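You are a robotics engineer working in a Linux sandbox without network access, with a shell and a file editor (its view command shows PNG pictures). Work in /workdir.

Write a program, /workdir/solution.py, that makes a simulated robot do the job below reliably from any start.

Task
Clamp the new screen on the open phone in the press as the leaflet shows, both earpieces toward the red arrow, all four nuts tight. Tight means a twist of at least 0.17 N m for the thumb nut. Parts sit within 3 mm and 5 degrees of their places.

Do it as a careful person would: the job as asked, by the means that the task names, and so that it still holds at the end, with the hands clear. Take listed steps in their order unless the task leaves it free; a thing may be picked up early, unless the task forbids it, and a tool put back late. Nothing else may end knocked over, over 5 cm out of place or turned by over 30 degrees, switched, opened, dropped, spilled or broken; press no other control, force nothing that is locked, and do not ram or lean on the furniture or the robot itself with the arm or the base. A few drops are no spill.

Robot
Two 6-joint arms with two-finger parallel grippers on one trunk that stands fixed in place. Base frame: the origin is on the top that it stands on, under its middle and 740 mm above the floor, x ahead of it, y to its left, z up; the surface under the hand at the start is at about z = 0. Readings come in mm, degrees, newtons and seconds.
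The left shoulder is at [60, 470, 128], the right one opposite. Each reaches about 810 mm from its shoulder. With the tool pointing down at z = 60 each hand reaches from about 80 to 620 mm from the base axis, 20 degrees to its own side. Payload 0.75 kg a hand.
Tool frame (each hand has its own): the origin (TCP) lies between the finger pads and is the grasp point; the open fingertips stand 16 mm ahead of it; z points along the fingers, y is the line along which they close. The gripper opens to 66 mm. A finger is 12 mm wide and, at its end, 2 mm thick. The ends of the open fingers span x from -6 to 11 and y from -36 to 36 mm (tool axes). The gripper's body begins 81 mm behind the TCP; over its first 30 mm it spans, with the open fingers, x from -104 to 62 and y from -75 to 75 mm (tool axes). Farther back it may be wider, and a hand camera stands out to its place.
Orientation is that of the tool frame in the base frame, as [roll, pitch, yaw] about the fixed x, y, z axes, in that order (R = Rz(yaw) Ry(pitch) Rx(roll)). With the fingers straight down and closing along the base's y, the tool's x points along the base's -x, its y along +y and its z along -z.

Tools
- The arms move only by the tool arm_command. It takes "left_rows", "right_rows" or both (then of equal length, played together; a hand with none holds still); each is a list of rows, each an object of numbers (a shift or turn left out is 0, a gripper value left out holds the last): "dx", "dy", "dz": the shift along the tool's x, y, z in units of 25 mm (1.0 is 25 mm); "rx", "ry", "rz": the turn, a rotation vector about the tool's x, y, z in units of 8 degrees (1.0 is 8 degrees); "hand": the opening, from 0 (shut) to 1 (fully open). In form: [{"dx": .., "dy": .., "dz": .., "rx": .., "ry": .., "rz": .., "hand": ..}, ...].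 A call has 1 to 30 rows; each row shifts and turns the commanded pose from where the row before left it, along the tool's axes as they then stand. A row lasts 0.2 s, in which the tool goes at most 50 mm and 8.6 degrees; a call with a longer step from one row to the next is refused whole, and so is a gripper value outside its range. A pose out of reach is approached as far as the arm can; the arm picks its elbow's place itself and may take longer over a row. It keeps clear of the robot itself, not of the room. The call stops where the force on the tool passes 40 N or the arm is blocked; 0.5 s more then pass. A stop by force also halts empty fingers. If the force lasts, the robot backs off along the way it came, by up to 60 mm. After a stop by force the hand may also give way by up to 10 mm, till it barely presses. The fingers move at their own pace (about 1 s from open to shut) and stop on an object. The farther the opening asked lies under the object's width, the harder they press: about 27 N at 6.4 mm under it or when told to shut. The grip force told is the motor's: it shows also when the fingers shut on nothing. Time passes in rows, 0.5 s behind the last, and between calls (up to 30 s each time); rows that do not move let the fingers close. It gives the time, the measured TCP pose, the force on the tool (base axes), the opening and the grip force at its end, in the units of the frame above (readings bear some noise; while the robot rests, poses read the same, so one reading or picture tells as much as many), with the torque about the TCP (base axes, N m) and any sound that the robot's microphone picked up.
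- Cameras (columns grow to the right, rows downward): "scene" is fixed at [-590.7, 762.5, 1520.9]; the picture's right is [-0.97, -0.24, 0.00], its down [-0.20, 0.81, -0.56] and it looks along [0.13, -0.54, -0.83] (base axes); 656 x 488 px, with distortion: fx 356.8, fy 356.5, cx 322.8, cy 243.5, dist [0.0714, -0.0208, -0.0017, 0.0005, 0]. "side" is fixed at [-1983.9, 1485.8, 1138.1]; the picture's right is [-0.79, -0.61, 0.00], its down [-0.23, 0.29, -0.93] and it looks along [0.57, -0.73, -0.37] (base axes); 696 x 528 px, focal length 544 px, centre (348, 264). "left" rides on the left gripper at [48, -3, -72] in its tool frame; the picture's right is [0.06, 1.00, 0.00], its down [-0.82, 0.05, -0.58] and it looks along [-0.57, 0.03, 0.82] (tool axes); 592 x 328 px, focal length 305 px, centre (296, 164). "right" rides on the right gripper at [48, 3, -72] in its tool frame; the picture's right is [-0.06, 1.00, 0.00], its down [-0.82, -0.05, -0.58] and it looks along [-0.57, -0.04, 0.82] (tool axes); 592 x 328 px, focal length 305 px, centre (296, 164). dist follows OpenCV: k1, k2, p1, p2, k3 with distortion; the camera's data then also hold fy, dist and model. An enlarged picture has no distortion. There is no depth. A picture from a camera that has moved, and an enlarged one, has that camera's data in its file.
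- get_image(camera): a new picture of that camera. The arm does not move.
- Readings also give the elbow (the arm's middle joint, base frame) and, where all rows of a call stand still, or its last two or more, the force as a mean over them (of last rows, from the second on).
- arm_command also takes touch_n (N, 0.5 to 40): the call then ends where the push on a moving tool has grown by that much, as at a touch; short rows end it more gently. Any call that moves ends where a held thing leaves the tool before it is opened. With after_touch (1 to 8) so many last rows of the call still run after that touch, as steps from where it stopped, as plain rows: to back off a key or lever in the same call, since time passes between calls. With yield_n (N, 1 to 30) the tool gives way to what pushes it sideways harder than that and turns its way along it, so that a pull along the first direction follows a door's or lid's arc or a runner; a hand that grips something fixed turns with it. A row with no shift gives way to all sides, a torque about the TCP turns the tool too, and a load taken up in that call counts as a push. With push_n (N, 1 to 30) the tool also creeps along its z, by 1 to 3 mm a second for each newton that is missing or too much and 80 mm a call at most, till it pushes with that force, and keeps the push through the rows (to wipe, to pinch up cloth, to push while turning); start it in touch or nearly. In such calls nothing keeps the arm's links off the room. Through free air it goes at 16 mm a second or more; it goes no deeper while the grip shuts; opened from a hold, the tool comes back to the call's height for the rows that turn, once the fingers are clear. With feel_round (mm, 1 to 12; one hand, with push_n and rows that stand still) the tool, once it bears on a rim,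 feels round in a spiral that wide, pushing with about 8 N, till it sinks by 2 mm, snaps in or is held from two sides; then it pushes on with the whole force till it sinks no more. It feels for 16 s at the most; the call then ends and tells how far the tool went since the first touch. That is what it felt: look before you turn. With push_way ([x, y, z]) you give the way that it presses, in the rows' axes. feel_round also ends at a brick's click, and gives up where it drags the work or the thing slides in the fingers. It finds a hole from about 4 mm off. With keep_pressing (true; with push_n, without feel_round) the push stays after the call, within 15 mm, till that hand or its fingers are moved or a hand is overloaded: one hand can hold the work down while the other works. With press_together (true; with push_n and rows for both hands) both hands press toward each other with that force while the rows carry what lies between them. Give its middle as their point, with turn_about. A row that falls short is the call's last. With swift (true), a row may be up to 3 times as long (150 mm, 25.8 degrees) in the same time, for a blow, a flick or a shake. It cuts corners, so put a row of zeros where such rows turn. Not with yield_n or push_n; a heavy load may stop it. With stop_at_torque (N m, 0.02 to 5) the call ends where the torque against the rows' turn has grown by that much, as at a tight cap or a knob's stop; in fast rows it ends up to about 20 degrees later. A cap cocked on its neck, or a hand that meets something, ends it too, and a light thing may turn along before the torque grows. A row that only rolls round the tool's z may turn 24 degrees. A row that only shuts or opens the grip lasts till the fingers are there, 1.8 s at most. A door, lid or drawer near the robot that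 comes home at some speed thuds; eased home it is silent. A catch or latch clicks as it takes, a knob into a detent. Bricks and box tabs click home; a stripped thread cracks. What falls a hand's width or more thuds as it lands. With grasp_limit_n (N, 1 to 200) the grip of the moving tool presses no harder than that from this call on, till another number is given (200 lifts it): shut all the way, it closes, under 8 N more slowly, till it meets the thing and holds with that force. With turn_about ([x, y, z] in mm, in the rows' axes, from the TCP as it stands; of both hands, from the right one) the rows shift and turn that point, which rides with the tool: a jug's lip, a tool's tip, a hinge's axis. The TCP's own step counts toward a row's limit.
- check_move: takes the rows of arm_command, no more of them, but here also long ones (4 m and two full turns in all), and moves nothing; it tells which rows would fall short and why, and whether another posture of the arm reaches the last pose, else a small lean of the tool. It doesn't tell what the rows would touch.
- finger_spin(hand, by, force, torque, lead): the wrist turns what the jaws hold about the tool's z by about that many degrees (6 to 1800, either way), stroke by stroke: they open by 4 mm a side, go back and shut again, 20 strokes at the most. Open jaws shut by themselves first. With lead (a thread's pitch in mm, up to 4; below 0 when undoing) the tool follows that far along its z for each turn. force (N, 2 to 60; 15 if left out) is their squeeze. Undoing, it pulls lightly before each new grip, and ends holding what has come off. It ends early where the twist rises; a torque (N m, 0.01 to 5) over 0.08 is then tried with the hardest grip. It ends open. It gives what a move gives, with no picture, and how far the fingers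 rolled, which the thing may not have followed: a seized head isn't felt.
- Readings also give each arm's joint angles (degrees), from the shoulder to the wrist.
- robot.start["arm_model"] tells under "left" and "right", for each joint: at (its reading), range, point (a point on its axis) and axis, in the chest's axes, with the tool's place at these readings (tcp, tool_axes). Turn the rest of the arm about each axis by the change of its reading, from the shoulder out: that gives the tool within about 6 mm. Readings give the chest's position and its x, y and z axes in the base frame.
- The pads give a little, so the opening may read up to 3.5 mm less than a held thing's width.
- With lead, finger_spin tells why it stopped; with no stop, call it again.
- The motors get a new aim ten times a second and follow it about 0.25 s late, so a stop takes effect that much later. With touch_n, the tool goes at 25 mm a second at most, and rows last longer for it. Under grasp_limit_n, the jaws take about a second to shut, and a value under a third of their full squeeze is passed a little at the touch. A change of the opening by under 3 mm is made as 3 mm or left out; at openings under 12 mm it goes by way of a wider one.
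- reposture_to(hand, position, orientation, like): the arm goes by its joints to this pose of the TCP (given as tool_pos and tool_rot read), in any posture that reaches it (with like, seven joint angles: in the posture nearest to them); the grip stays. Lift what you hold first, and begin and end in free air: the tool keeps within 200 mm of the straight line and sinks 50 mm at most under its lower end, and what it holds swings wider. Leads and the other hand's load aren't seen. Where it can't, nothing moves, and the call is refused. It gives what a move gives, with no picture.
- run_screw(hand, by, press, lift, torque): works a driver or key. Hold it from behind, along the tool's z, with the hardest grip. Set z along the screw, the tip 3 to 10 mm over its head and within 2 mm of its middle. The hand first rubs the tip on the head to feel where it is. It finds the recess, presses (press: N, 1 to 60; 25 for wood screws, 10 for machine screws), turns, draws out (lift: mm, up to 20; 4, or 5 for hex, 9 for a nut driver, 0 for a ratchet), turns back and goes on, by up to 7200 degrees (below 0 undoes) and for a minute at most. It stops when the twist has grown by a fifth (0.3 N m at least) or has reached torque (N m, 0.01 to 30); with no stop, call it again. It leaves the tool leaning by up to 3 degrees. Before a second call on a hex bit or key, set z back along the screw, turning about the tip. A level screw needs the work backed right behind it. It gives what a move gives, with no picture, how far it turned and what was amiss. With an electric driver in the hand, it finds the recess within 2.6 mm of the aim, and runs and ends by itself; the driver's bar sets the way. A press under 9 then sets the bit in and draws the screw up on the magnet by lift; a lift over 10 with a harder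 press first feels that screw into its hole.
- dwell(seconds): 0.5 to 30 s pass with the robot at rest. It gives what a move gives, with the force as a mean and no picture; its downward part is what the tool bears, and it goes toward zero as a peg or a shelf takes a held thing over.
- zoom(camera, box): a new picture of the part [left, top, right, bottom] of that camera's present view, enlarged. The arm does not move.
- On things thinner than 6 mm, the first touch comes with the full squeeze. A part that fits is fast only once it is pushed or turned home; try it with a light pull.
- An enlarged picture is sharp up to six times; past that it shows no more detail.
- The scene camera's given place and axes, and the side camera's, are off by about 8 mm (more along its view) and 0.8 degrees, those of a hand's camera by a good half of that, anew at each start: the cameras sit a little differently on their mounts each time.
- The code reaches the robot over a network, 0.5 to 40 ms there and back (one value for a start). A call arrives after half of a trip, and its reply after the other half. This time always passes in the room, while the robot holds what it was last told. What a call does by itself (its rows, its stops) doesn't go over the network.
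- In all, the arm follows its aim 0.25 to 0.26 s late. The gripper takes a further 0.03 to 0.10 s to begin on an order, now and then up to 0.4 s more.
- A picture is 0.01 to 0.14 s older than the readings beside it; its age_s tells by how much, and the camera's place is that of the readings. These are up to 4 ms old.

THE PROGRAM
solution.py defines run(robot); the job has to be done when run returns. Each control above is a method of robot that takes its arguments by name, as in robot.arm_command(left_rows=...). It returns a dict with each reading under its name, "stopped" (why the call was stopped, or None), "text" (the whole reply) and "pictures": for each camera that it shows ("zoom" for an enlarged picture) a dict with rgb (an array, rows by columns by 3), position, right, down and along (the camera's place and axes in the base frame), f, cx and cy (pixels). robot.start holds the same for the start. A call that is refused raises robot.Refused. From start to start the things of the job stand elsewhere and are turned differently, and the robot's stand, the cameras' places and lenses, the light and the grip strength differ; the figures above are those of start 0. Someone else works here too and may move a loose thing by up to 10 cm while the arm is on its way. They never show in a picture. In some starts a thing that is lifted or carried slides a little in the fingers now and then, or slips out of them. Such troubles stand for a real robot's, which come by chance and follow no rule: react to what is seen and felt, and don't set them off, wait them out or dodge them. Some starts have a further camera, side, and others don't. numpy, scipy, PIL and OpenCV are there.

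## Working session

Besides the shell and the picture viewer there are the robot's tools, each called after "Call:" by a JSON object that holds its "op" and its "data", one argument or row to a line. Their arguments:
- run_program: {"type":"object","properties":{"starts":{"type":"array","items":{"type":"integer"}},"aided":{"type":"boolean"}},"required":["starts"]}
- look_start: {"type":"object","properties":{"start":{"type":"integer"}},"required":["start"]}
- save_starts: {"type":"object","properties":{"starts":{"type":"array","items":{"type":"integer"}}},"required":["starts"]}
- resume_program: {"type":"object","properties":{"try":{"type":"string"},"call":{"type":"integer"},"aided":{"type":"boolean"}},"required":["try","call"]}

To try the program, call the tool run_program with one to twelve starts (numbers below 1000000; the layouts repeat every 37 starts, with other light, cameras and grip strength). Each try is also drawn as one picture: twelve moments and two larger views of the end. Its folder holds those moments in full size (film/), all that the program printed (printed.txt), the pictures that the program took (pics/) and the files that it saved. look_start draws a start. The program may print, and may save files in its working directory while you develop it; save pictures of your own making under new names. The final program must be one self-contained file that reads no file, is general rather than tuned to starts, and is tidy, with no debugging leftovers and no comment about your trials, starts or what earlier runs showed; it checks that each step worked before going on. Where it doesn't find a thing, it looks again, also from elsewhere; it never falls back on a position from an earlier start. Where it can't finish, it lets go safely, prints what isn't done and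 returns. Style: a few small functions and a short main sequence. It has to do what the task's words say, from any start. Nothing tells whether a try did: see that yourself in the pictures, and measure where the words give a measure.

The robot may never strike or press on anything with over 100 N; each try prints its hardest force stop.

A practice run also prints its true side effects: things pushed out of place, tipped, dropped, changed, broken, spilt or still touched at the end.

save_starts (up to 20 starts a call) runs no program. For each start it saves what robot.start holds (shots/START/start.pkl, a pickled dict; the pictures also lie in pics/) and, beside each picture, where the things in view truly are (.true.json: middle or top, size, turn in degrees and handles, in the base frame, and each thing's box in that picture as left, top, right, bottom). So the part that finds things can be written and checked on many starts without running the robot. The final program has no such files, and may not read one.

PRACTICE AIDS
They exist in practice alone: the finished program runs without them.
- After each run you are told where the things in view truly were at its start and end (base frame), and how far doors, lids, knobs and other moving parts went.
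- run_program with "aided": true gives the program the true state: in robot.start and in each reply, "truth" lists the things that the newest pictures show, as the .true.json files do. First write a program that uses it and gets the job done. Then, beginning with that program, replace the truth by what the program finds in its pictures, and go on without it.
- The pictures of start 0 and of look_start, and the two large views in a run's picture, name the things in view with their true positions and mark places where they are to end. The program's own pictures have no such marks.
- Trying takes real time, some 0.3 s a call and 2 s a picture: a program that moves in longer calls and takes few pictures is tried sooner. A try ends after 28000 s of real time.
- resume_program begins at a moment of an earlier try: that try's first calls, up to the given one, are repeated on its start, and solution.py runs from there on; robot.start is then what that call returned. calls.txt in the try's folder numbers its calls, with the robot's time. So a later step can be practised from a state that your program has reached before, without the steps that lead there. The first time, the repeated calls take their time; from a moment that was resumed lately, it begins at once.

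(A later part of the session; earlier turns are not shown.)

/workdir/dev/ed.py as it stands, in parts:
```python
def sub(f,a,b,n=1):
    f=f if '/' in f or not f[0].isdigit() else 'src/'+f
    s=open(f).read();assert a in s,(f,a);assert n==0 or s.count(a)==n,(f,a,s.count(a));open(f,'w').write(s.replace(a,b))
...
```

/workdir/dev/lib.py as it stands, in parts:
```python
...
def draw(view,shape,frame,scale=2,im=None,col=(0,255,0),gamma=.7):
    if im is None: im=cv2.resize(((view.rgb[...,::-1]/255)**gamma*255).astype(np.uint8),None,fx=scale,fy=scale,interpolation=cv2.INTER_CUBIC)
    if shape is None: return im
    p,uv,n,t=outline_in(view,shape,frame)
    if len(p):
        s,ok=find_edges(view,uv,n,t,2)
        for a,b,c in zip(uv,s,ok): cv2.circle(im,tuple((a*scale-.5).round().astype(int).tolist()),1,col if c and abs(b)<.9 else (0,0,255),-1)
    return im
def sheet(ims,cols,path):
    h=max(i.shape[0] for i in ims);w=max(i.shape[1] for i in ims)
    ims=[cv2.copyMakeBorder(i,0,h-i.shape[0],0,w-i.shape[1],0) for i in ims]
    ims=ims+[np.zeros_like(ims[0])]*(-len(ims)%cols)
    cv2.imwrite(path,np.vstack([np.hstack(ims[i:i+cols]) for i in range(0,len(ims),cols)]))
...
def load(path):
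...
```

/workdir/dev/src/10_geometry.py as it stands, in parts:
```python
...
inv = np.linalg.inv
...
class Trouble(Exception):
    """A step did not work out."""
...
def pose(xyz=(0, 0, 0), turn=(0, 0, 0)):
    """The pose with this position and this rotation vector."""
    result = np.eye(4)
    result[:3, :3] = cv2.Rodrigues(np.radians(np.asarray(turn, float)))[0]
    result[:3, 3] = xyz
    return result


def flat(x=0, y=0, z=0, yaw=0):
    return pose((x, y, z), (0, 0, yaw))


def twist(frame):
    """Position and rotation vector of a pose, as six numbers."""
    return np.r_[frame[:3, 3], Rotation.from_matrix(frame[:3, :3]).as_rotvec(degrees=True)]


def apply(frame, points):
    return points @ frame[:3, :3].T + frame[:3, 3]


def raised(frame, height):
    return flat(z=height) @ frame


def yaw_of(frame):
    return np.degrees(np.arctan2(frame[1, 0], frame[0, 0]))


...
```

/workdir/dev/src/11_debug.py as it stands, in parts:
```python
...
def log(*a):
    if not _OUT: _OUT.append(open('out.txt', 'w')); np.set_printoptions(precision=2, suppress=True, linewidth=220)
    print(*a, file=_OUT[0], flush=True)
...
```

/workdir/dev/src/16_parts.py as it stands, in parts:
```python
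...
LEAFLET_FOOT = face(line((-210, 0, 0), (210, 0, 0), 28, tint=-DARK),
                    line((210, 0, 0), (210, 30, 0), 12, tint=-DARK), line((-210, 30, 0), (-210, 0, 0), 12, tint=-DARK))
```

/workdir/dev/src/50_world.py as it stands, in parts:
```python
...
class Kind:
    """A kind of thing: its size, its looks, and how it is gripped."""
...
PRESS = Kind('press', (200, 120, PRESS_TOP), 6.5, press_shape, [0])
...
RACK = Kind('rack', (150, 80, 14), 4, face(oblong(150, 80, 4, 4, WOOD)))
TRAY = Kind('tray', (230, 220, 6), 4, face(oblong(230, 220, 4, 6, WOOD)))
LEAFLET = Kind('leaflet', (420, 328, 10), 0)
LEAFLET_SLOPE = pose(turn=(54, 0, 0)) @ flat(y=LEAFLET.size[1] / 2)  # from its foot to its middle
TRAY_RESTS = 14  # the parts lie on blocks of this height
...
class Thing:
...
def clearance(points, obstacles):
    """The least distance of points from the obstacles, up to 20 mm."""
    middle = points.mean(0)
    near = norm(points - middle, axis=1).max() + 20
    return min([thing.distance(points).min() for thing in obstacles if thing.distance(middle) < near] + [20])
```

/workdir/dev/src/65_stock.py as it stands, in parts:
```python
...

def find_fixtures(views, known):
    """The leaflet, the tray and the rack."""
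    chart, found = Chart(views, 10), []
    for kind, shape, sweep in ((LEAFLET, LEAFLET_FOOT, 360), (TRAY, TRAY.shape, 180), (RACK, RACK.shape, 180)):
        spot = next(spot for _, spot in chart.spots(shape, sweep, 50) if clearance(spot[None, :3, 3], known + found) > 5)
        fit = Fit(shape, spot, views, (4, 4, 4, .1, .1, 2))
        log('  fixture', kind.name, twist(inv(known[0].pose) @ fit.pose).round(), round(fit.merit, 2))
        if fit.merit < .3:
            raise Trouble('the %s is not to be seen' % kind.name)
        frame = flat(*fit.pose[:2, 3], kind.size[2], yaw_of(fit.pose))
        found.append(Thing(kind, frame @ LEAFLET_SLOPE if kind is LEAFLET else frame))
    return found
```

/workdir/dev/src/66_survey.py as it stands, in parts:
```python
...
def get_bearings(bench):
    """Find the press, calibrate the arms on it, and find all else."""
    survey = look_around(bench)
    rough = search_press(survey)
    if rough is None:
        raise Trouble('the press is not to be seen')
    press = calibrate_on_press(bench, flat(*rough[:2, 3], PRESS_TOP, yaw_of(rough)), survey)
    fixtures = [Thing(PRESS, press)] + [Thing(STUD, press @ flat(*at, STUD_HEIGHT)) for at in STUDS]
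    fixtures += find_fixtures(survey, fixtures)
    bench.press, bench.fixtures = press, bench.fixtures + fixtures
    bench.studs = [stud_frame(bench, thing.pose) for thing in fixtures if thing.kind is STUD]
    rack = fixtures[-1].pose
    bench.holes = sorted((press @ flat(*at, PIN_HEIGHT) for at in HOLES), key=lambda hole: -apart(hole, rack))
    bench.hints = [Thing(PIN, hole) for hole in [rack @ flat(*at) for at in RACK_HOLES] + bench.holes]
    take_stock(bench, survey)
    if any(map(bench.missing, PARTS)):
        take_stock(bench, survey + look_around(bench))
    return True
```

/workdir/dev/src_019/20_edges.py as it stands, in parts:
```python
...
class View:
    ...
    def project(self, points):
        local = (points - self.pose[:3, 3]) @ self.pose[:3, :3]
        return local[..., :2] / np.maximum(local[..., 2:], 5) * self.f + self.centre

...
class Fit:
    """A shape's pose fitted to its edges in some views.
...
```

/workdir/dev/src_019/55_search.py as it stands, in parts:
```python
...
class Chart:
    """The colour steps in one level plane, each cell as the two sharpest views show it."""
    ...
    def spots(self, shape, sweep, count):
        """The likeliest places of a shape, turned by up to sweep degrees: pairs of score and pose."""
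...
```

```bash
cd /workdir/dev; cat src/75_nuts.py src/80_job.py; cat x8.py; cat lib.py; cat v1.py
```

```text
# ---------------------------------------------------------------- turning the nuts
# The pose of a nut on its stud is reckoned from its turns, with x along a pair of the flats that the fingers hold.

THREAD_PITCH, NUT_OPENING, ACROSS_FLATS = 1, 42, 22.2
FLATS = np.array([flat(yaw=yaw) for yaw in range(0, 360, 45)])
NUT_SET, NUT_NEAR, NUT_HOME = 11.4, 6.4, 5.4  # a nut's top above its stud's: set on, just clear of the bar, and tight
ROUND_TURN, WIND_UP, FIRM = 90, 6, 15  # the most that a nut is turned in a round; how far the fingers give; no turn
SNUG, STALL = .13, .5  # N m: the rise in twist that ends a fast stroke, and the reading that ends a slow one
TWISTS = (.16, .19, .22, .25, .28, .31, .34, .38, STALL)  # the readings that the rounds go up to
HAND_STIFFNESS = .045  # N m per degree


def stud_of(bench, nut):
    return min(bench.studs, key=lambda stud: apart(stud, nut.pose))


def height_of(bench, nut):
    return nut.pose[2, 3] - stud_of(bench, nut)[2, 3]


def roll_range(bench, arm, nut):
    """Between which angles the last joint can roll, from where it is, with the hand above a nut."""
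    low, high = arm.links.limits[:, 5] + [14, -10]
    q, points, tall = arm.joints_for(raised(arm.tool, nut.pose[2, 3] + 6 - arm.tool[2, 3])), hand_points(NUT_OPENING), bench.tall()
    blocked = [roll for roll in np.arange(low, high, 10) if clearance(apply(arm.tool_at(np.r_[q[:5], roll]), points), tall) < 5]
    return (max([low] + [roll + 10 for roll in blocked if roll < q[5]]),
            min([high] + [roll - 10 for roll in blocked if roll >= q[5]]))


def turn_nut(bench, arm, nut, degrees, **limits):
    """False if the twist stopped the turn."""
    before = arm.q[5]
    free = arm.roll(degrees, **limits)
    turned = arm.q[5] - before
    nut.pose = nut.pose @ flat(z=-min(THREAD_PITCH * turned / 360, height_of(bench, nut) - NUT_HOME), yaw=-turned)
    if limits: log('   turn %.0f' % turned, free, 'q6 %.0f' % arm.q[5], 'tq', arm.reply[arm.side + '_ft_torque'][2], 'op', arm.opening, (inv(nut.pose) @ arm.tool @ flat(z=6.4))[:3, 3].round(1), arm.reply[arm.side + '_contact_force'], arm.reply['clock'])
    return free


def regrip(arm, nut, low):
    """Open the fingers, roll them back as far as low and shut them on two flats of the nut."""
    for _ in range(4):
        tools = nut.pose @ FLATS @ grip_of(NUT, 0, NUT.bite)
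        rolls = arm.joints_for(tools)[:, 5]
        first = np.where(rolls > low, rolls, np.inf).argmin()
        if abs(arm.opening - NUT_OPENING) > 3:
            arm.set_fingers(NUT_OPENING)
        arm.roll(rolls[first] - arm.q[5])
        arm.hover(tools[first], 1.1)
        arm.set_fingers(0)
        log('  regrip', arm.opening, 'q6 %.0f' % arm.q[5])
        nut.seated = abs(arm.opening - NUT.size[1]) < 4.5
        if not nut.seated:
            raise Trouble('the fingers do not find a nut on its stud')
        if arm.opening < ACROSS_FLATS + .8:
            return
        nut.pose = nut.pose @ flat(yaw=17)


def reach_for(bench, nut):
    """Take a hand above a nut on its stud; returns the arm and the angles between which it can roll."""
    move = bench.plan(nut, nut.pose[None], 4, bench.arms, True)
    if not move:
        raise Trouble('a nut is out of reach')
    log('SCREW', move.arm.side, nut.pose[:3, 3].round(1), move.arm.reply['clock'])
    bench.travel(move.arm, move.arm.leaned(raised(nut.pose @ move.grip, 20)), NUT_OPENING)
    return move.arm, *roll_range(bench, move.arm, nut)


def check_nut(bench, arm, nut):
    """See that a nut is on its stud; False if not at the height reckoned, which is then corrected."""
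    reckoned = nut.pose
    nut.seated = refit(bench, nut, [arm.close_up(nut.points(10))], 2, 1.5) and apart(nut.pose, reckoned) < 4
    if not nut.seated:
        raise Trouble('a nut is not on its stud')
    error = nut.pose[2, 3] - reckoned[2, 3]
    log('  nut', (nut.pose - reckoned)[:3, 3], 'reckoned %.2f' % (reckoned - stud_of(bench, nut))[2, 3])
    nut.pose = reckoned if abs(error) < 1.6 else raised(reckoned, error)
    return abs(error) < 1.6


def start_nut(bench, arm, place):
    """Turn the nut that the hand has set on a stud into the thread."""
    nut, arm.load = arm.load, None
    nut.pose, nut.seated = place @ flat(yaw=yaw_of(inv(place) @ arm.tool)), True
    turn_nut(bench, arm, nut, roll_range(bench, arm, nut)[1] - arm.q[5], stop_at_torque=SNUG)
    let_go(arm)
    check_nut(bench, arm, nut)


def run_down(bench, nut):
    """Spin a nut down to just above its bar."""
    arm, low, high = reach_for(bench, nut)
    while (left := (height_of(bench, nut) - NUT_NEAR) * 360 / THREAD_PITCH) > 15:
        regrip(arm, nut, max(low, min(high - left - 45, -left / 2)))
        if not turn_nut(bench, arm, nut, min(left, high - arm.q[5]), stop_at_torque=SNUG):
            break
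    let_go(arm)
    check_nut(bench, arm, nut)


def tighten(bench, nut, limit):
    """Turn a nut on in small steps until the twist reads this much, by ROUND_TURN at most; returns how far it went."""
    arm, low, high = reach_for(bench, nut)
    regrip(arm, nut, max(low, min(arm.q[5] - 25, high - ROUND_TURN - 45)))
    start, opening, torque = arm.q[5], arm.opening, 0
    trace = []
    for _ in range(40):
        turn_nut(bench, arm, nut, np.clip((limit + .08 - torque) / HAND_STIFFNESS, 2.5 if limit == STALL else 4, 9))
        torque = arm.reply[arm.side + '_ft_torque'][2]
        stalled = torque > limit or torque > STALL - .15 and arm.opening > opening + .6
        trace.append('%.0f:%.2f' % (arm.q[5] - start, torque))
        if stalled or arm.q[5] > min(start + ROUND_TURN, high) - 4:
            break
    log('TQ', *trace, 'op', opening, arm.opening, stalled, limit)
    turned = arm.q[5] - start if stalled else ROUND_TURN
    nut.pose = nut.pose @ flat(yaw=min(torque / HAND_STIFFNESS, WIND_UP))
    let_go(arm)
    return turned if limit < STALL or turned > FIRM or check_nut(bench, arm, nut) else ROUND_TURN


def nut_order(bench, nuts):
    return sorted(nuts, key=lambda nut: np.arctan2(*(nut.middle - bench.press[:3, 3])[:2]))


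def tighten_nuts(bench, nuts):
    """One round of the nuts, each time a little tighter, so that they share the load; True if none gave any more."""
    limit = TWISTS[bench.round]
    farthest = max([tighten(bench, nut, limit) for nut in nut_order(bench, nuts)])
    bench.round += farthest < ROUND_TURN and limit < STALL
    return limit == STALL and farthest <= FIRM


# ---------------------------------------------------------------- the job

def assembly(press, holes, studs):
    """The leaflet's steps: each kind of part with its places and its gates (see lower_into)."""
    steps, height = [(PIN, holes[:2], [PIN_DEPTH]), (PIN, holes[2:], [PIN_DEPTH])], 0
    for kind in (BED, PHONE, SCREEN, PAD, PLATE):
        steps.append((kind, [press @ flat(z=height + kind.size[2])], [STUD_HEIGHT - height, PIN_HEIGHT - height]))
        height += kind.size[2]
    steps.append((BAR, [press @ flat(x, 0, height + BAR.size[2], 90) for x, _ in STUDS[::2]], [STUD_HEIGHT - height]))
    steps.append((NUT, [stud @ flat(z=NUT_SET) for stud in studs], [NUT.size[2] - NUT_SET]))
    return steps


def sits_at(thing, place):
    """Whether a thing is seen to sit in a place; if so, it counts as seated there."""
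    kind = thing.kind
    errors = [twist(inv(place @ turn) @ thing.pose) for turn in kind.turns]
    x, y, z, *tilt, yaw = min(errors, key=lambda error: abs(error[5]))
    log('  sits', kind.name, np.round([x, y, z, *tilt, yaw], 1))
    if kind in (PIN, NUT):
        thing.seated = np.hypot(x, y) < 3 and -9 < z < 3 and norm(tilt) < 7
    else:
        thing.seated = np.hypot(x, y) < 4 and abs(z) < 3.2 and norm([*tilt, yaw]) < 2.8
    if thing.seated:
        thing.pose = on_axis(place, thing.pose) if kind is NUT else place
    return thing.seated


def make_way(bench, thing):
    """Move what keeps a thing from being carried to its place: what lies on it, itself, or its neighbours."""
    others = riders(bench, thing) or [thing] + neighbours(bench, thing, 25)
    if not (any(put_aside(bench, other) for other in others) or push_out(bench, others[0])):
        raise Trouble('the %s cannot be gripped' % others[0].kind.name)


def install(bench, kind, places, gates):
    """Do the next thing toward filling these places; True once they are all filled."""
    free = np.array([place for place in places if bench.vacant(place, kind)])
    if not len(free):
        return True
    things = sorted(bench.loose(kind), key=lambda thing: (lean_of(thing.pose) > 15, apart(thing.pose, bench.press)))
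    if not things:
        raise Trouble('a %s is not to be seen' % kind.name)
    plan = functools.partial(bench.plan, targets=free, lift=gates[0] + 3.5, upright=kind is NUT)
    moves = ((thing, plan(thing, arms=bench.arms)) for thing in things if not riders(bench, thing))
    thing, move = next((pair for pair in moves if pair[1]), (things[0], None))
    if not move:
        return make_way(bench, thing)
    if kind in (PIN, BAR) and bench.far_over(move) and not thing.handed_over:
        thing.handed_over = True
        if put_aside(bench, thing, move.target):
            return False
    arm = move.arm
    log('PICK', kind.name, arm.side, arm.reply['clock'])
    view = look_over(bench, arm, thing, thing.pose @ move.grip)
    if sits_at(thing, min(free, key=lambda place: apart(place, thing.pose))) or riders(bench, thing):
        return False
    move = plan(thing, arms=[arm])
    if not move:
        return False
    log('  grip', twist(move.grip @ DOWN).round(), move.opening, arm.joints_for(thing.pose @ move.grip).round(), arm.joints_for(move.target @ move.grip).round())
    pick_up(bench, thing, move, view)
    lower_into(bench, arm, move.target, gates)
    place = min(free, key=lambda place: apart(place, move.target))
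    if kind is NUT:
        start_nut(bench, arm, place)
    else:
        let_go(arm)
        thing.pose = move.target
        if not (refit(bench, thing, [arm.close_up(thing.points(10))], 1.3, 1.5) and sits_at(thing, place)):
            raise Trouble('the %s does not sit in its place' % kind.name)
    log('DONE', kind.name, arm.reply['clock'])


def clamp(bench, *step):
    """Do the next thing toward four tight nuts; True once they are tight."""
    nuts = [thing for thing in bench.things if thing.kind is NUT and thing.seated]
    high = [nut for nut in nuts if height_of(bench, nut) > NUT_NEAR + 1]
    if high:
        return run_down(bench, high[0])
    return install(bench, *step) and tighten_nuts(bench, nuts)


def free_hands(bench):
    """Put back what a hand still holds, and take the hands clear."""
    for arm in bench.arms:
        arm.bias, arm.shift = np.zeros(6), np.zeros(3)
        thing, arm.load = arm.load, None
        arm.read(bench.robot.dwell(seconds=1))
        arm.sync()
        if thing and abs(arm.opening - thing.kind.size[1]) < 4.5:
            arm.load = thing
            with contextlib.suppress(Trouble):
                set_down(bench, arm, thing.pose)
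        elif thing:
            thing.pose = arm.tool @ arm.hold
        if apart(arm.tool, arm.home) > 30 or arm.opening < 60:
            let_go(arm)
            bench.cross(arm, arm.home, FULL_OPENING)


def persist(bench, step, *details):
    """Repeat a step until it is done; after any trouble, free the hands and take stock anew."""
    troubles = []
    for _ in range(60):
        try:
            if troubles and troubles[-1]:
                free_hands(bench)
                if bench.press is not None:
                    take_stock(bench, look_around(bench))
                troubles.append(None)
            if step(bench, *details):
                return
        except Trouble as trouble:
            log('TROUBLE', trouble, max(arm.reply['clock'] for arm in bench.arms))
            troubles.append(trouble)
            if sum(map(bool, troubles)) > 7:
                raise
    raise Trouble('a step does not come to an end')


def run(robot):
    bench = Bench(robot)
    try:
        free_hands(bench)
        persist(bench, get_bearings)
        *stack, nuts = assembly(bench.press, bench.holes, bench.studs)
        for step in stack:
            persist(bench, install, *step)
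        persist(bench, clamp, *nuts)
        log('FINISHED')
    except Trouble as trouble:
        seated = [thing.kind for thing in bench.things if thing.seated]
        left = [kind.name for kind in PARTS if seated.count(kind) < kind.count]
        print('Not done: %s, as %s.' % (', '.join(left + ['tightening the nuts']), trouble))
    except Exception:
        import traceback; log(traceback.format_exc()); print(traceback.format_exc()[-600:])
    pickle.dump(dict(KEEP, start={k: (v if k != 'pictures' else {c: {x: y for x, y in p.items() if x != 'rgb'} for c, p in v.items()}) for k, v in robot.start.items()}, data=DATA, fixtures=names(bench.fixtures)), open('log.pkl', 'wb'))
    with contextlib.suppress(Trouble):
        free_hands(bench)


def truth_now(b,arm): return b.robot.get_image(camera=arm.side).get('truth') or []
def tyaw(b,arm,at):
    t=min((t for t in truth_now(b,arm) if t['name']=='thumb nut'),key=lambda t:norm(np.array(t['centre'][:2])-at[:2,3]),default=None)
    return (t['yaw'],t['centre'],t['tilt']) if t and norm(np.array(t['centre'][:2])-at[:2,3])<12 else (None,None,None)
def fix(b,arm,nut,tag=''):
    y,c,tilt=tyaw(b,arm,nut.pose)
    if y is None or getattr(nut,'yaw0',None) is None: return log('TOTAL',tag,'unknown',y,c)
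    e=(nut.yaw0-nut.total-y+180)%360-180;nut.total+=e
    log('TOTAL',tag,'%.0f'%nut.total,'yaw',y,c,tilt,'corr %.0f'%e,'flats %.0f'%((yaw_of(nut.pose)-y)%45-22.5),'h %.2f'%height_of(b,nut),arm.reply['clock'])
LAST={}
_turn,_start,_down,_tighten,_reach,_persist=turn_nut,start_nut,run_down,tighten,reach_for,persist
def turn_nut(b,arm,nut,deg,**k):
    q=arm.q[5];r=_turn(b,arm,nut,deg,**k);nut.total=getattr(nut,'total',0)+arm.q[5]-q;return r
def start_nut(b,arm,place):
    nut=arm.load;nut.yaw0,c,_=tyaw(b,arm,place);nut.total=0;log('CATCH',nut.yaw0,c,arm.reply[arm.side+'_contact_force'])
    _start(b,arm,place);fix(b,arm,nut,'start')
def reach_for(b,nut):
    r=_reach(b,nut);LAST['arm']=r[0];return r
def run_down(b,nut): _down(b,nut);fix(b,LAST['arm'],nut,'down')
def tighten(b,nut,limit): r=_tighten(b,nut,limit);fix(b,LAST['arm'],nut,'tight');return r
_order,_run=nut_order,run
def nut_order(b,nuts):
    o=_order(b,nuts)
    return [o[i] for i in (0,2,1,3)] if LAST['v']==1 else o
def run(robot):
    global TWISTS
    LAST['v']=v=int(abs(sum(robot.start['right_tool_pos'])+sum(robot.start['pictures']['scene']['position']))*10)%3
    if v==2: TWISTS=(.17,.22,.27,.32,.37,STALL)
    log('VARIANT',v)
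    _run(robot)
def stepping(b,arm,nut,size,count,tag,stop=9):
    tq=[]
    for i in range(count):
        turn_nut(b,arm,nut,size);tq.append(arm.reply[arm.side+'_ft_torque'][2])
        if abs(tq[-1])>stop:break
    log(tag,*tq,'op',arm.opening,'q6 %.0f'%arm.q[5])
def persist(b,step,*d):
    _persist(b,step,*d)
    if step is clamp:
        log('CLAMPED',[(t['name'],t['centre'],t['yaw'],t['tilt']) for t in truth_now(b,LAST['arm'])])
        for nut in [t for t in b.things if t.kind is NUT]:
            arm,low,high=reach_for(b,nut);regrip(arm,nut,max(low+50,min(arm.q[5],high-110)))
            stepping(b,arm,nut,-2,12,'UNDO');stepping(b,arm,nut,3,25,'FWD',.5);let_go(arm);fix(b,arm,nut,'probe')
import glob,pickle,os,sys,time
_d=os.path.dirname(os.path.abspath(__file__))
for _f in sorted(glob.glob(_d+'/src/*.py')): exec(compile(open(_f).read(),_f,'exec'))
np.set_printoptions(precision=2,suppress=True,linewidth=200)
def draw(view,shape,frame,scale=2,im=None,col=(0,255,0),gamma=.7):
    if im is None: im=cv2.resize(((view.rgb[...,::-1]/255)**gamma*255).astype(np.uint8),None,fx=scale,fy=scale,interpolation=cv2.INTER_CUBIC)
    if shape is None: return im
    p,uv,n,t=outline_in(view,shape,frame)
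    if len(p):
        s,ok=find_edges(view,uv,n,t,2)
        for a,b,c in zip(uv,s,ok): cv2.circle(im,tuple((a*scale-.5).round().astype(int).tolist()),1,col if c and abs(b)<.9 else (0,0,255),-1)
    return im
def sheet(ims,cols,path):
    h=max(i.shape[0] for i in ims);w=max(i.shape[1] for i in ims)
    ims=[cv2.copyMakeBorder(i,0,h-i.shape[0],0,w-i.shape[1],0) for i in ims]
    ims=ims+[np.zeros_like(ims[0])]*(-len(ims)%cols)
    cv2.imwrite(path,np.vstack([np.hstack(ims[i:i+cols]) for i in range(0,len(ims),cols)]))
def rd(r,h):
    t=np.eye(4);t[:3,3]=r[h+'_tool_pos'];t[:3,:3]=Rotation.from_euler('xyz',r[h+'_tool_rot'],degrees=True).as_matrix();return t
class FakeRobot:
    def __init__(s,start): s.start=start
def load(path):
    D=pickle.load(open(path,'rb'));r=FakeRobot(D['start']);A={}
    for s in('left','right'):
        a=A[s]=Arm(r,s)
        if 'cal' in D: a.offsets,a.mount,b=D['cal'][s];a.base=pose(b) if len(b)==3 else b
    def un(p,at=None):
        if p is None:return None
        a=A[p['side']];a.q=p['q'];a.opening=p['opening'];v=View(a,p)
        return v if at is None else View(a,p,FINEST_SCALE*norm(at-v.pose[:3,3])/p['f'])
    return D,A,un
from lib import *
run=sys.argv[1]
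D,A,un=load(f'../runs/{run}/log.pkl');V=[un(p) for p in D['sv']]
ims=[]
for v in V:
    im=draw(v,None,None,1)
    for n,size,r,p in D['fixtures']:
        if n in('leaflet','tray','rack','press'):
            c=apply(p,np.array([[a*size[0]/2,b*size[1]/2,0] for a,b in((1,1),(1,-1),(-1,-1),(-1,1),(1,1))]))
            pts=np.vstack([np.linspace(a,b,30) for a,b in zip(c,c[1:])]);ok=(pts-v.pose[:3,3])@v.pose[:3,2]>20
            for u in v.project(pts[ok]): cv2.circle(im,tuple(u.astype(int).tolist()),1,(255,0,255),-1)
    ims.append(im)
sheet(ims,3,'/tmp/a.png')
```

```bash
cd /workdir/dev; export OMP_NUM_THREADS=1; python3 v1.py 028_start22; grep -h "fixture" ../runs/028_start*/out.txt | grep leaflet;  grep -h "fixture" ../runs/027_start*/out.txt | grep leaflet; ls ../runs | tail -30; ls ../shots | head -50
```

```text
  fixture leaflet [   1. -171.  -11.    0.   -0. -180.] 0.73
  fixture leaflet [  49. -171.  -13.    0.   -0. -180.] 0.59
  fixture leaflet [-583. -153.   -5.   -0.   -0.  -90.] 0.56
  fixture leaflet [  -0. -168.   -8.   -0.    0.  180.] 0.75
  fixture leaflet [ -84. -154.   -9.    0.   -0. -179.] 0.73
  fixture leaflet [   0. -171.   -9.    0.   -0. -180.] 0.68
  fixture leaflet [  -0. -168.   -9.   -0.    0. -180.] 0.7
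  fixture leaflet [   1. -170.   -8.    0.   -0. -180.] 0.71
  fixture leaflet [   1. -172.  -11.    0.   -0. -180.] 0.68
  fixture leaflet [  -2. -168.   -9.   -0.   -0.  180.] 0.73
  fixture leaflet [   0. -170.   -9.    0.   -0. -180.] 0.66
  fixture leaflet [  -0. -168.   -8.    0.   -0. -180.] 0.75
  fixture leaflet [  -1. -172.  -12.   -0.    0. -180.] 0.72
  fixture leaflet [  11. -161.   -9.   -0.   -0. -180.] 0.66
  fixture leaflet [  -0. -172.  -10.    0.   -0.  180.] 0.68
  fixture leaflet [ -21. -161.   -7.    0.   -0. -179.] 0.78
  fixture leaflet [   6. -164.  -11.   -0.   -0. -180.] 0.65
  fixture leaflet [   0. -173.  -11.   -0.    0. -180.] 0.7
  fixture leaflet [  33. -170.  -12.    0.   -0. -180.] 0.64
  fixture leaflet [ -12. -157.   -6.   -0.    0.  180.] 0.71
  fixture leaflet [  -0. -167.   -7.   -0.   -0. -180.] 0.77
  fixture leaflet [   0. -171.   -8.    0.   -0. -180.] 0.72
  fixture leaflet [ -75. -151.   -9.    0.   -0. -179.] 0.77
  fixture leaflet [ -24. -167.  -11.   -0.   -0. -179.] 0.75
022_start16
023_start16
024_start16
025_start16
025_start4
026_start11
027_start0
027_start1
027_start11
027_start13
027_start14
027_start15
027_start16
027_start19
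027_start2
027_start5
027_start7
027_start9
028_start20
028_start21
028_start22
028_start23
028_start24
028_start25
028_start26
028_start27
028_start28
028_start29
028_start30
028_start31
0
1
10
11
12
13
14
15
16
17
18
19
2
3
4
5
6
7
8
9
```

View /tmp/a.png

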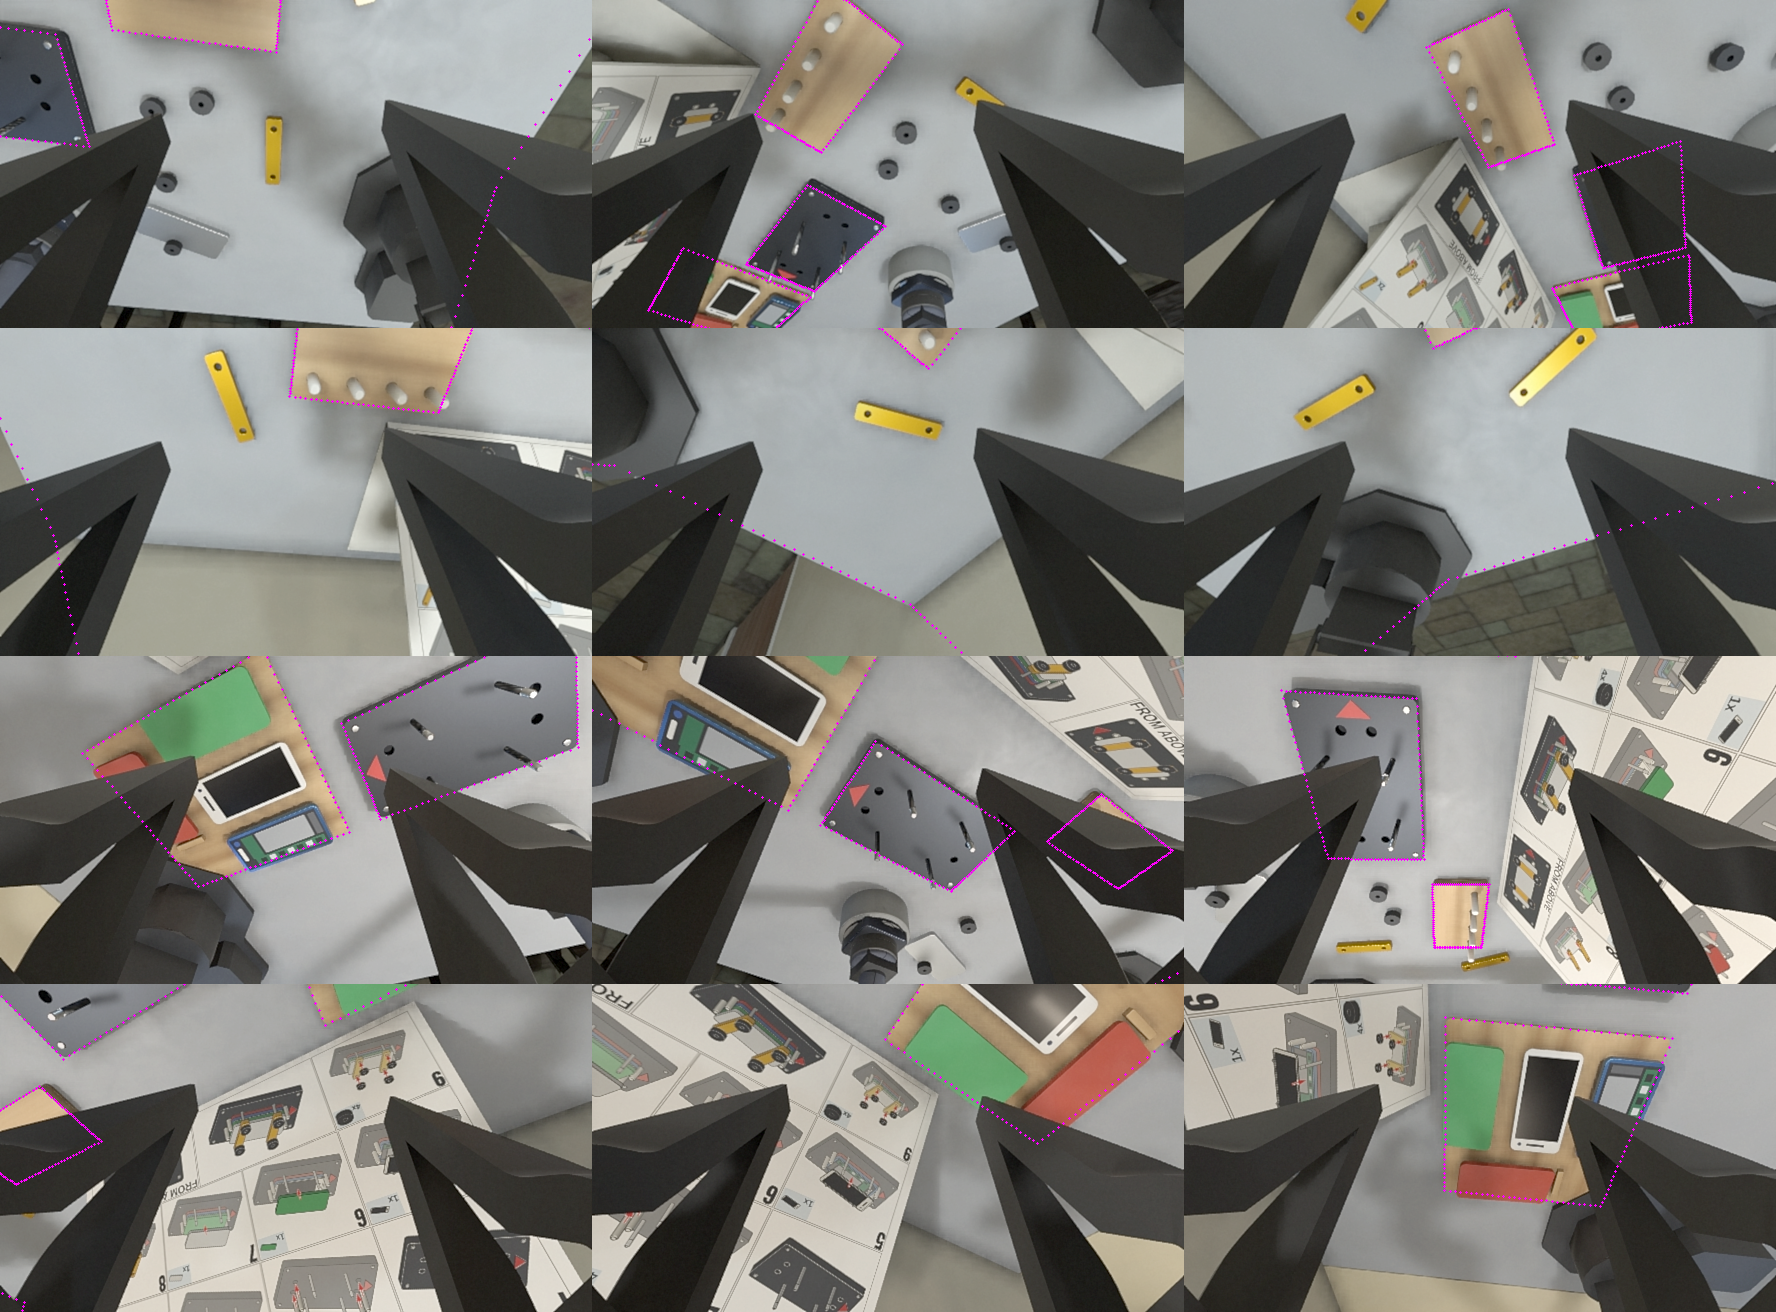

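```bash
cd /workdir/dev; export OMP_NUM_THREADS=1; cat > l1.py <<'EOF'
from lib import *
for run in sys.argv[1:]:
    D,A,un=load(f'../runs/{run}/log.pkl');V=[un(p) for p in D['sv']]
    press=D['press'];t=time.time()
    chart=Chart(V,10);sp=chart.spots(LEAFLET_FOOT,360,50)
    print(run,'press',twist(press).round(),time.time()-t)
    k=0
    for i,(s,spot) in enumerate(sp):
        x,y,_=apply(inv(spot),press[:3,3])
        ok=abs(x)<210 and -280<y<-100
        if ok or i==0:
            f=Fit(LEAFLET_FOOT,spot,V,(4,4,4,.1,.1,2))
            print('  ',i,round(s,2),ok,twist(inv(press)@f.pose).round(),round(f.merit,2),int(f.count));k+=1
            if k>3:break
EOF
python3 l1.py 028_start22 028_start21 028_start24 028_start20; ls ../runs/028_start22; grep -i leaflet ../runs/028_start2[0124]/*.txt | grep -v out.txt | cut -c1-300 | head
```

```text
028_start22 press [172.  45.  18.   0.   0.  90.] 0.595613956451416
   0 0.69 False [-583. -153.   -5.   -0.   -0.  -90.] 0.56 47
   1 0.67 True [  20. -167.  -13.   -0.   -0.  180.] 0.52 123
   9 0.51 True [  83. -167.  -12.   -0.   -0. -180.] 0.53 110
   12 0.5 True [ 153. -206.   -1.    0.    0.  -92.] 0.33 57
028_start21 press [217.  -4.  18.   0.   0.  90.] 0.505023717880249
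   0 0.75 True [  49. -171.  -13.    0.   -0. -180.] 0.59 135
   17 0.47 True [ -46. -171.  -13.    0.   -0. -180.] 0.44 94
   21 0.46 True [ 115. -171.  -13.    0.   -0. -180.] 0.57 110
   28 0.45 True [ -66. -171.  -13.   -0.   -0. -180.] 0.44 98
028_start24 press [266.  45.  18.   0.   0.  90.] 0.540949821472168
   0 0.83 True [ -84. -154.   -9.    0.   -0. -179.] 0.73 133
   4 0.57 True [-125. -156.  -11.   -0.    0. -179.] 0.58 104
   8 0.55 True [ -82. -255.  -10.   -0.   -0. -175.] 0.32 39
   10 0.55 True [ -83. -192.  -12.   -0.   -0. -180.] 0.35 59
028_start20 press [220.  -5.  18.   0.   0.  90.] 0.5518467426300049
   0 0.83 True [   1. -171.  -11.    0.   -0. -180.] 0.73 157
   11 0.53 True [  11. -243.   -7.    0.    0. -160.] 0.3 47
   12 0.53 True [   1. -257.   -2.    0.   -0. -177.] 0.22 35
   13 0.52 True [   1. -277.  -13.   -0.   -0.  178.] 0.28 43
calls.txt
film
film.png
log.pkl
out.txt
pics
printed.txt
solution.py
```

```bash
cd /workdir/dev; export OMP_NUM_THREADS=1; python3 - <<'EOF'
from ed import *
sub('src/65_stock.py','''def find_fixtures(views, known):
    """The leaflet, the tray and the rack."""
    chart, found = Chart(views, 10), []
    for kind, shape, sweep in ((LEAFLET, LEAFLET_FOOT, 360), (TRAY, TRAY.shape, 180), (RACK, RACK.shape, 180)):
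        spot = next(spot for _, spot in chart.spots(shape, sweep, 50) if clearance(spot[None, :3, 3], known + found) > 5)
        fit = Fit(shape, spot, views, (4, 4, 4, .1, .1, 2))
        log('  fixture', kind.name, twist(inv(known[0].pose) @ fit.pose).round(), round(fit.merit, 2))
        if fit.merit < .3:
            raise Trouble('the %s is not to be seen' % kind.name)
        frame = flat(*fit.pose[:2, 3], kind.size[2], yaw_of(fit.pose))
        found.append(Thing(kind, frame @ LEAFLET_SLOPE if kind is LEAFLET else frame))
    return found
''','''def faces(foot, press):
    """Whether a leaflet with its foot here has the press before it."""
    aside, ahead, _ = apply(inv(foot), press[:3, 3])
    return abs(aside) < LEAFLET.size[0] / 2 and -300 < ahead < -PRESS.size[1] / 2


def find_fixtures(views, press):
    """The leaflet, the tray and the rack."""
    chart, found = Chart(views, 10), []
    for kind, sweep in ((LEAFLET, 360), (TRAY, 180), (RACK, 180)):
        spots = (spot for _, spot in chart.spots(kind.shape, sweep, 50) if clearance(spot[None, :3, 3], [press] + found) > 5)
        spot = next((spot for spot in spots if kind is not LEAFLET or faces(spot, press.pose)), None)
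        fit = spot is not None and Fit(kind.shape, spot, views, (4, 4, 4, .1, .1, 2))
        if not fit or fit.merit < .3:
            raise Trouble('the %s is not to be seen' % kind.name)
        log('  fixture', kind.name, twist(inv(press.pose) @ fit.pose).round(), round(fit.merit, 2))
        frame = flat(*fit.pose[:2, 3], 0, yaw_of(fit.pose))
        found.append(Thing(kind, frame @ LEAFLET_SLOPE if kind is LEAFLET else raised(frame, kind.size[2])))
    return found
''')
sub('src/66_survey.py','find_fixtures(survey, fixtures)','find_fixtures(survey, fixtures[0])')
sub('src/50_world.py',"""LEAFLET = Kind('leaflet', (420, 328, 10), 0)
LEAFLET_SLOPE = pose(turn=(54, 0, 0)) @ flat(y=LEAFLET.size[1] / 2)  # from its foot to its middle""","""LEAFLET = Kind('leaflet', (420, 328, 160), 0, LEAFLET_FOOT)  # with the stand behind it
LEAFLET_SLOPE = pose((0, 0, 10), (54, 0, 0)) @ flat(y=LEAFLET.size[1] / 2)  # from its foot to its middle""")
EOF
cat > l2.py <<'EOF'
from lib import *
import lib
lib.log=print
run=sys.argv[1]
D,A,un=load(f'../runs/{run}/log.pkl');V=[un(p) for p in D['sv']]
F=find_fixtures(V,Thing(PRESS,D['press']))
ims=[]
for v in V:
    im=draw(v,None,None,1)
    for t in F:
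        size,p=t.kind.size,t.pose
        for dz in ([0,size[2]] if t.kind is LEAFLET else [0]):
            c=apply(p,np.array([[a*size[0]/2,b*size[1]/2,-dz] for a,b in((1,1),(1,-1),(-1,-1),(-1,1),(1,1))]))
            pts=np.vstack([np.linspace(a,b,30) for a,b in zip(c,c[1:])]);ok=((pts-v.pose[:3,3])@v.pose[:3,2]>20)&(pts[:,2]>0)
            for u in v.project(pts[ok]): cv2.circle(im,tuple(u.astype(int).tolist()),1,(255,0,255) if not dz else (0,160,0),-1)
    ims.append(im)
sheet(ims,3,'/tmp/a.png')
EOF
python3 l2.py 028_start22
```

```text
  fixture leaflet [  20. -167.  -13.   -0.   -0.  180.] 0.52
  fixture tray [255. -40. -12.  -0.   0.  -0.] 0.49
  fixture rack [-225. -110.   -4.   -0.   -0.    0.] 0.77
```

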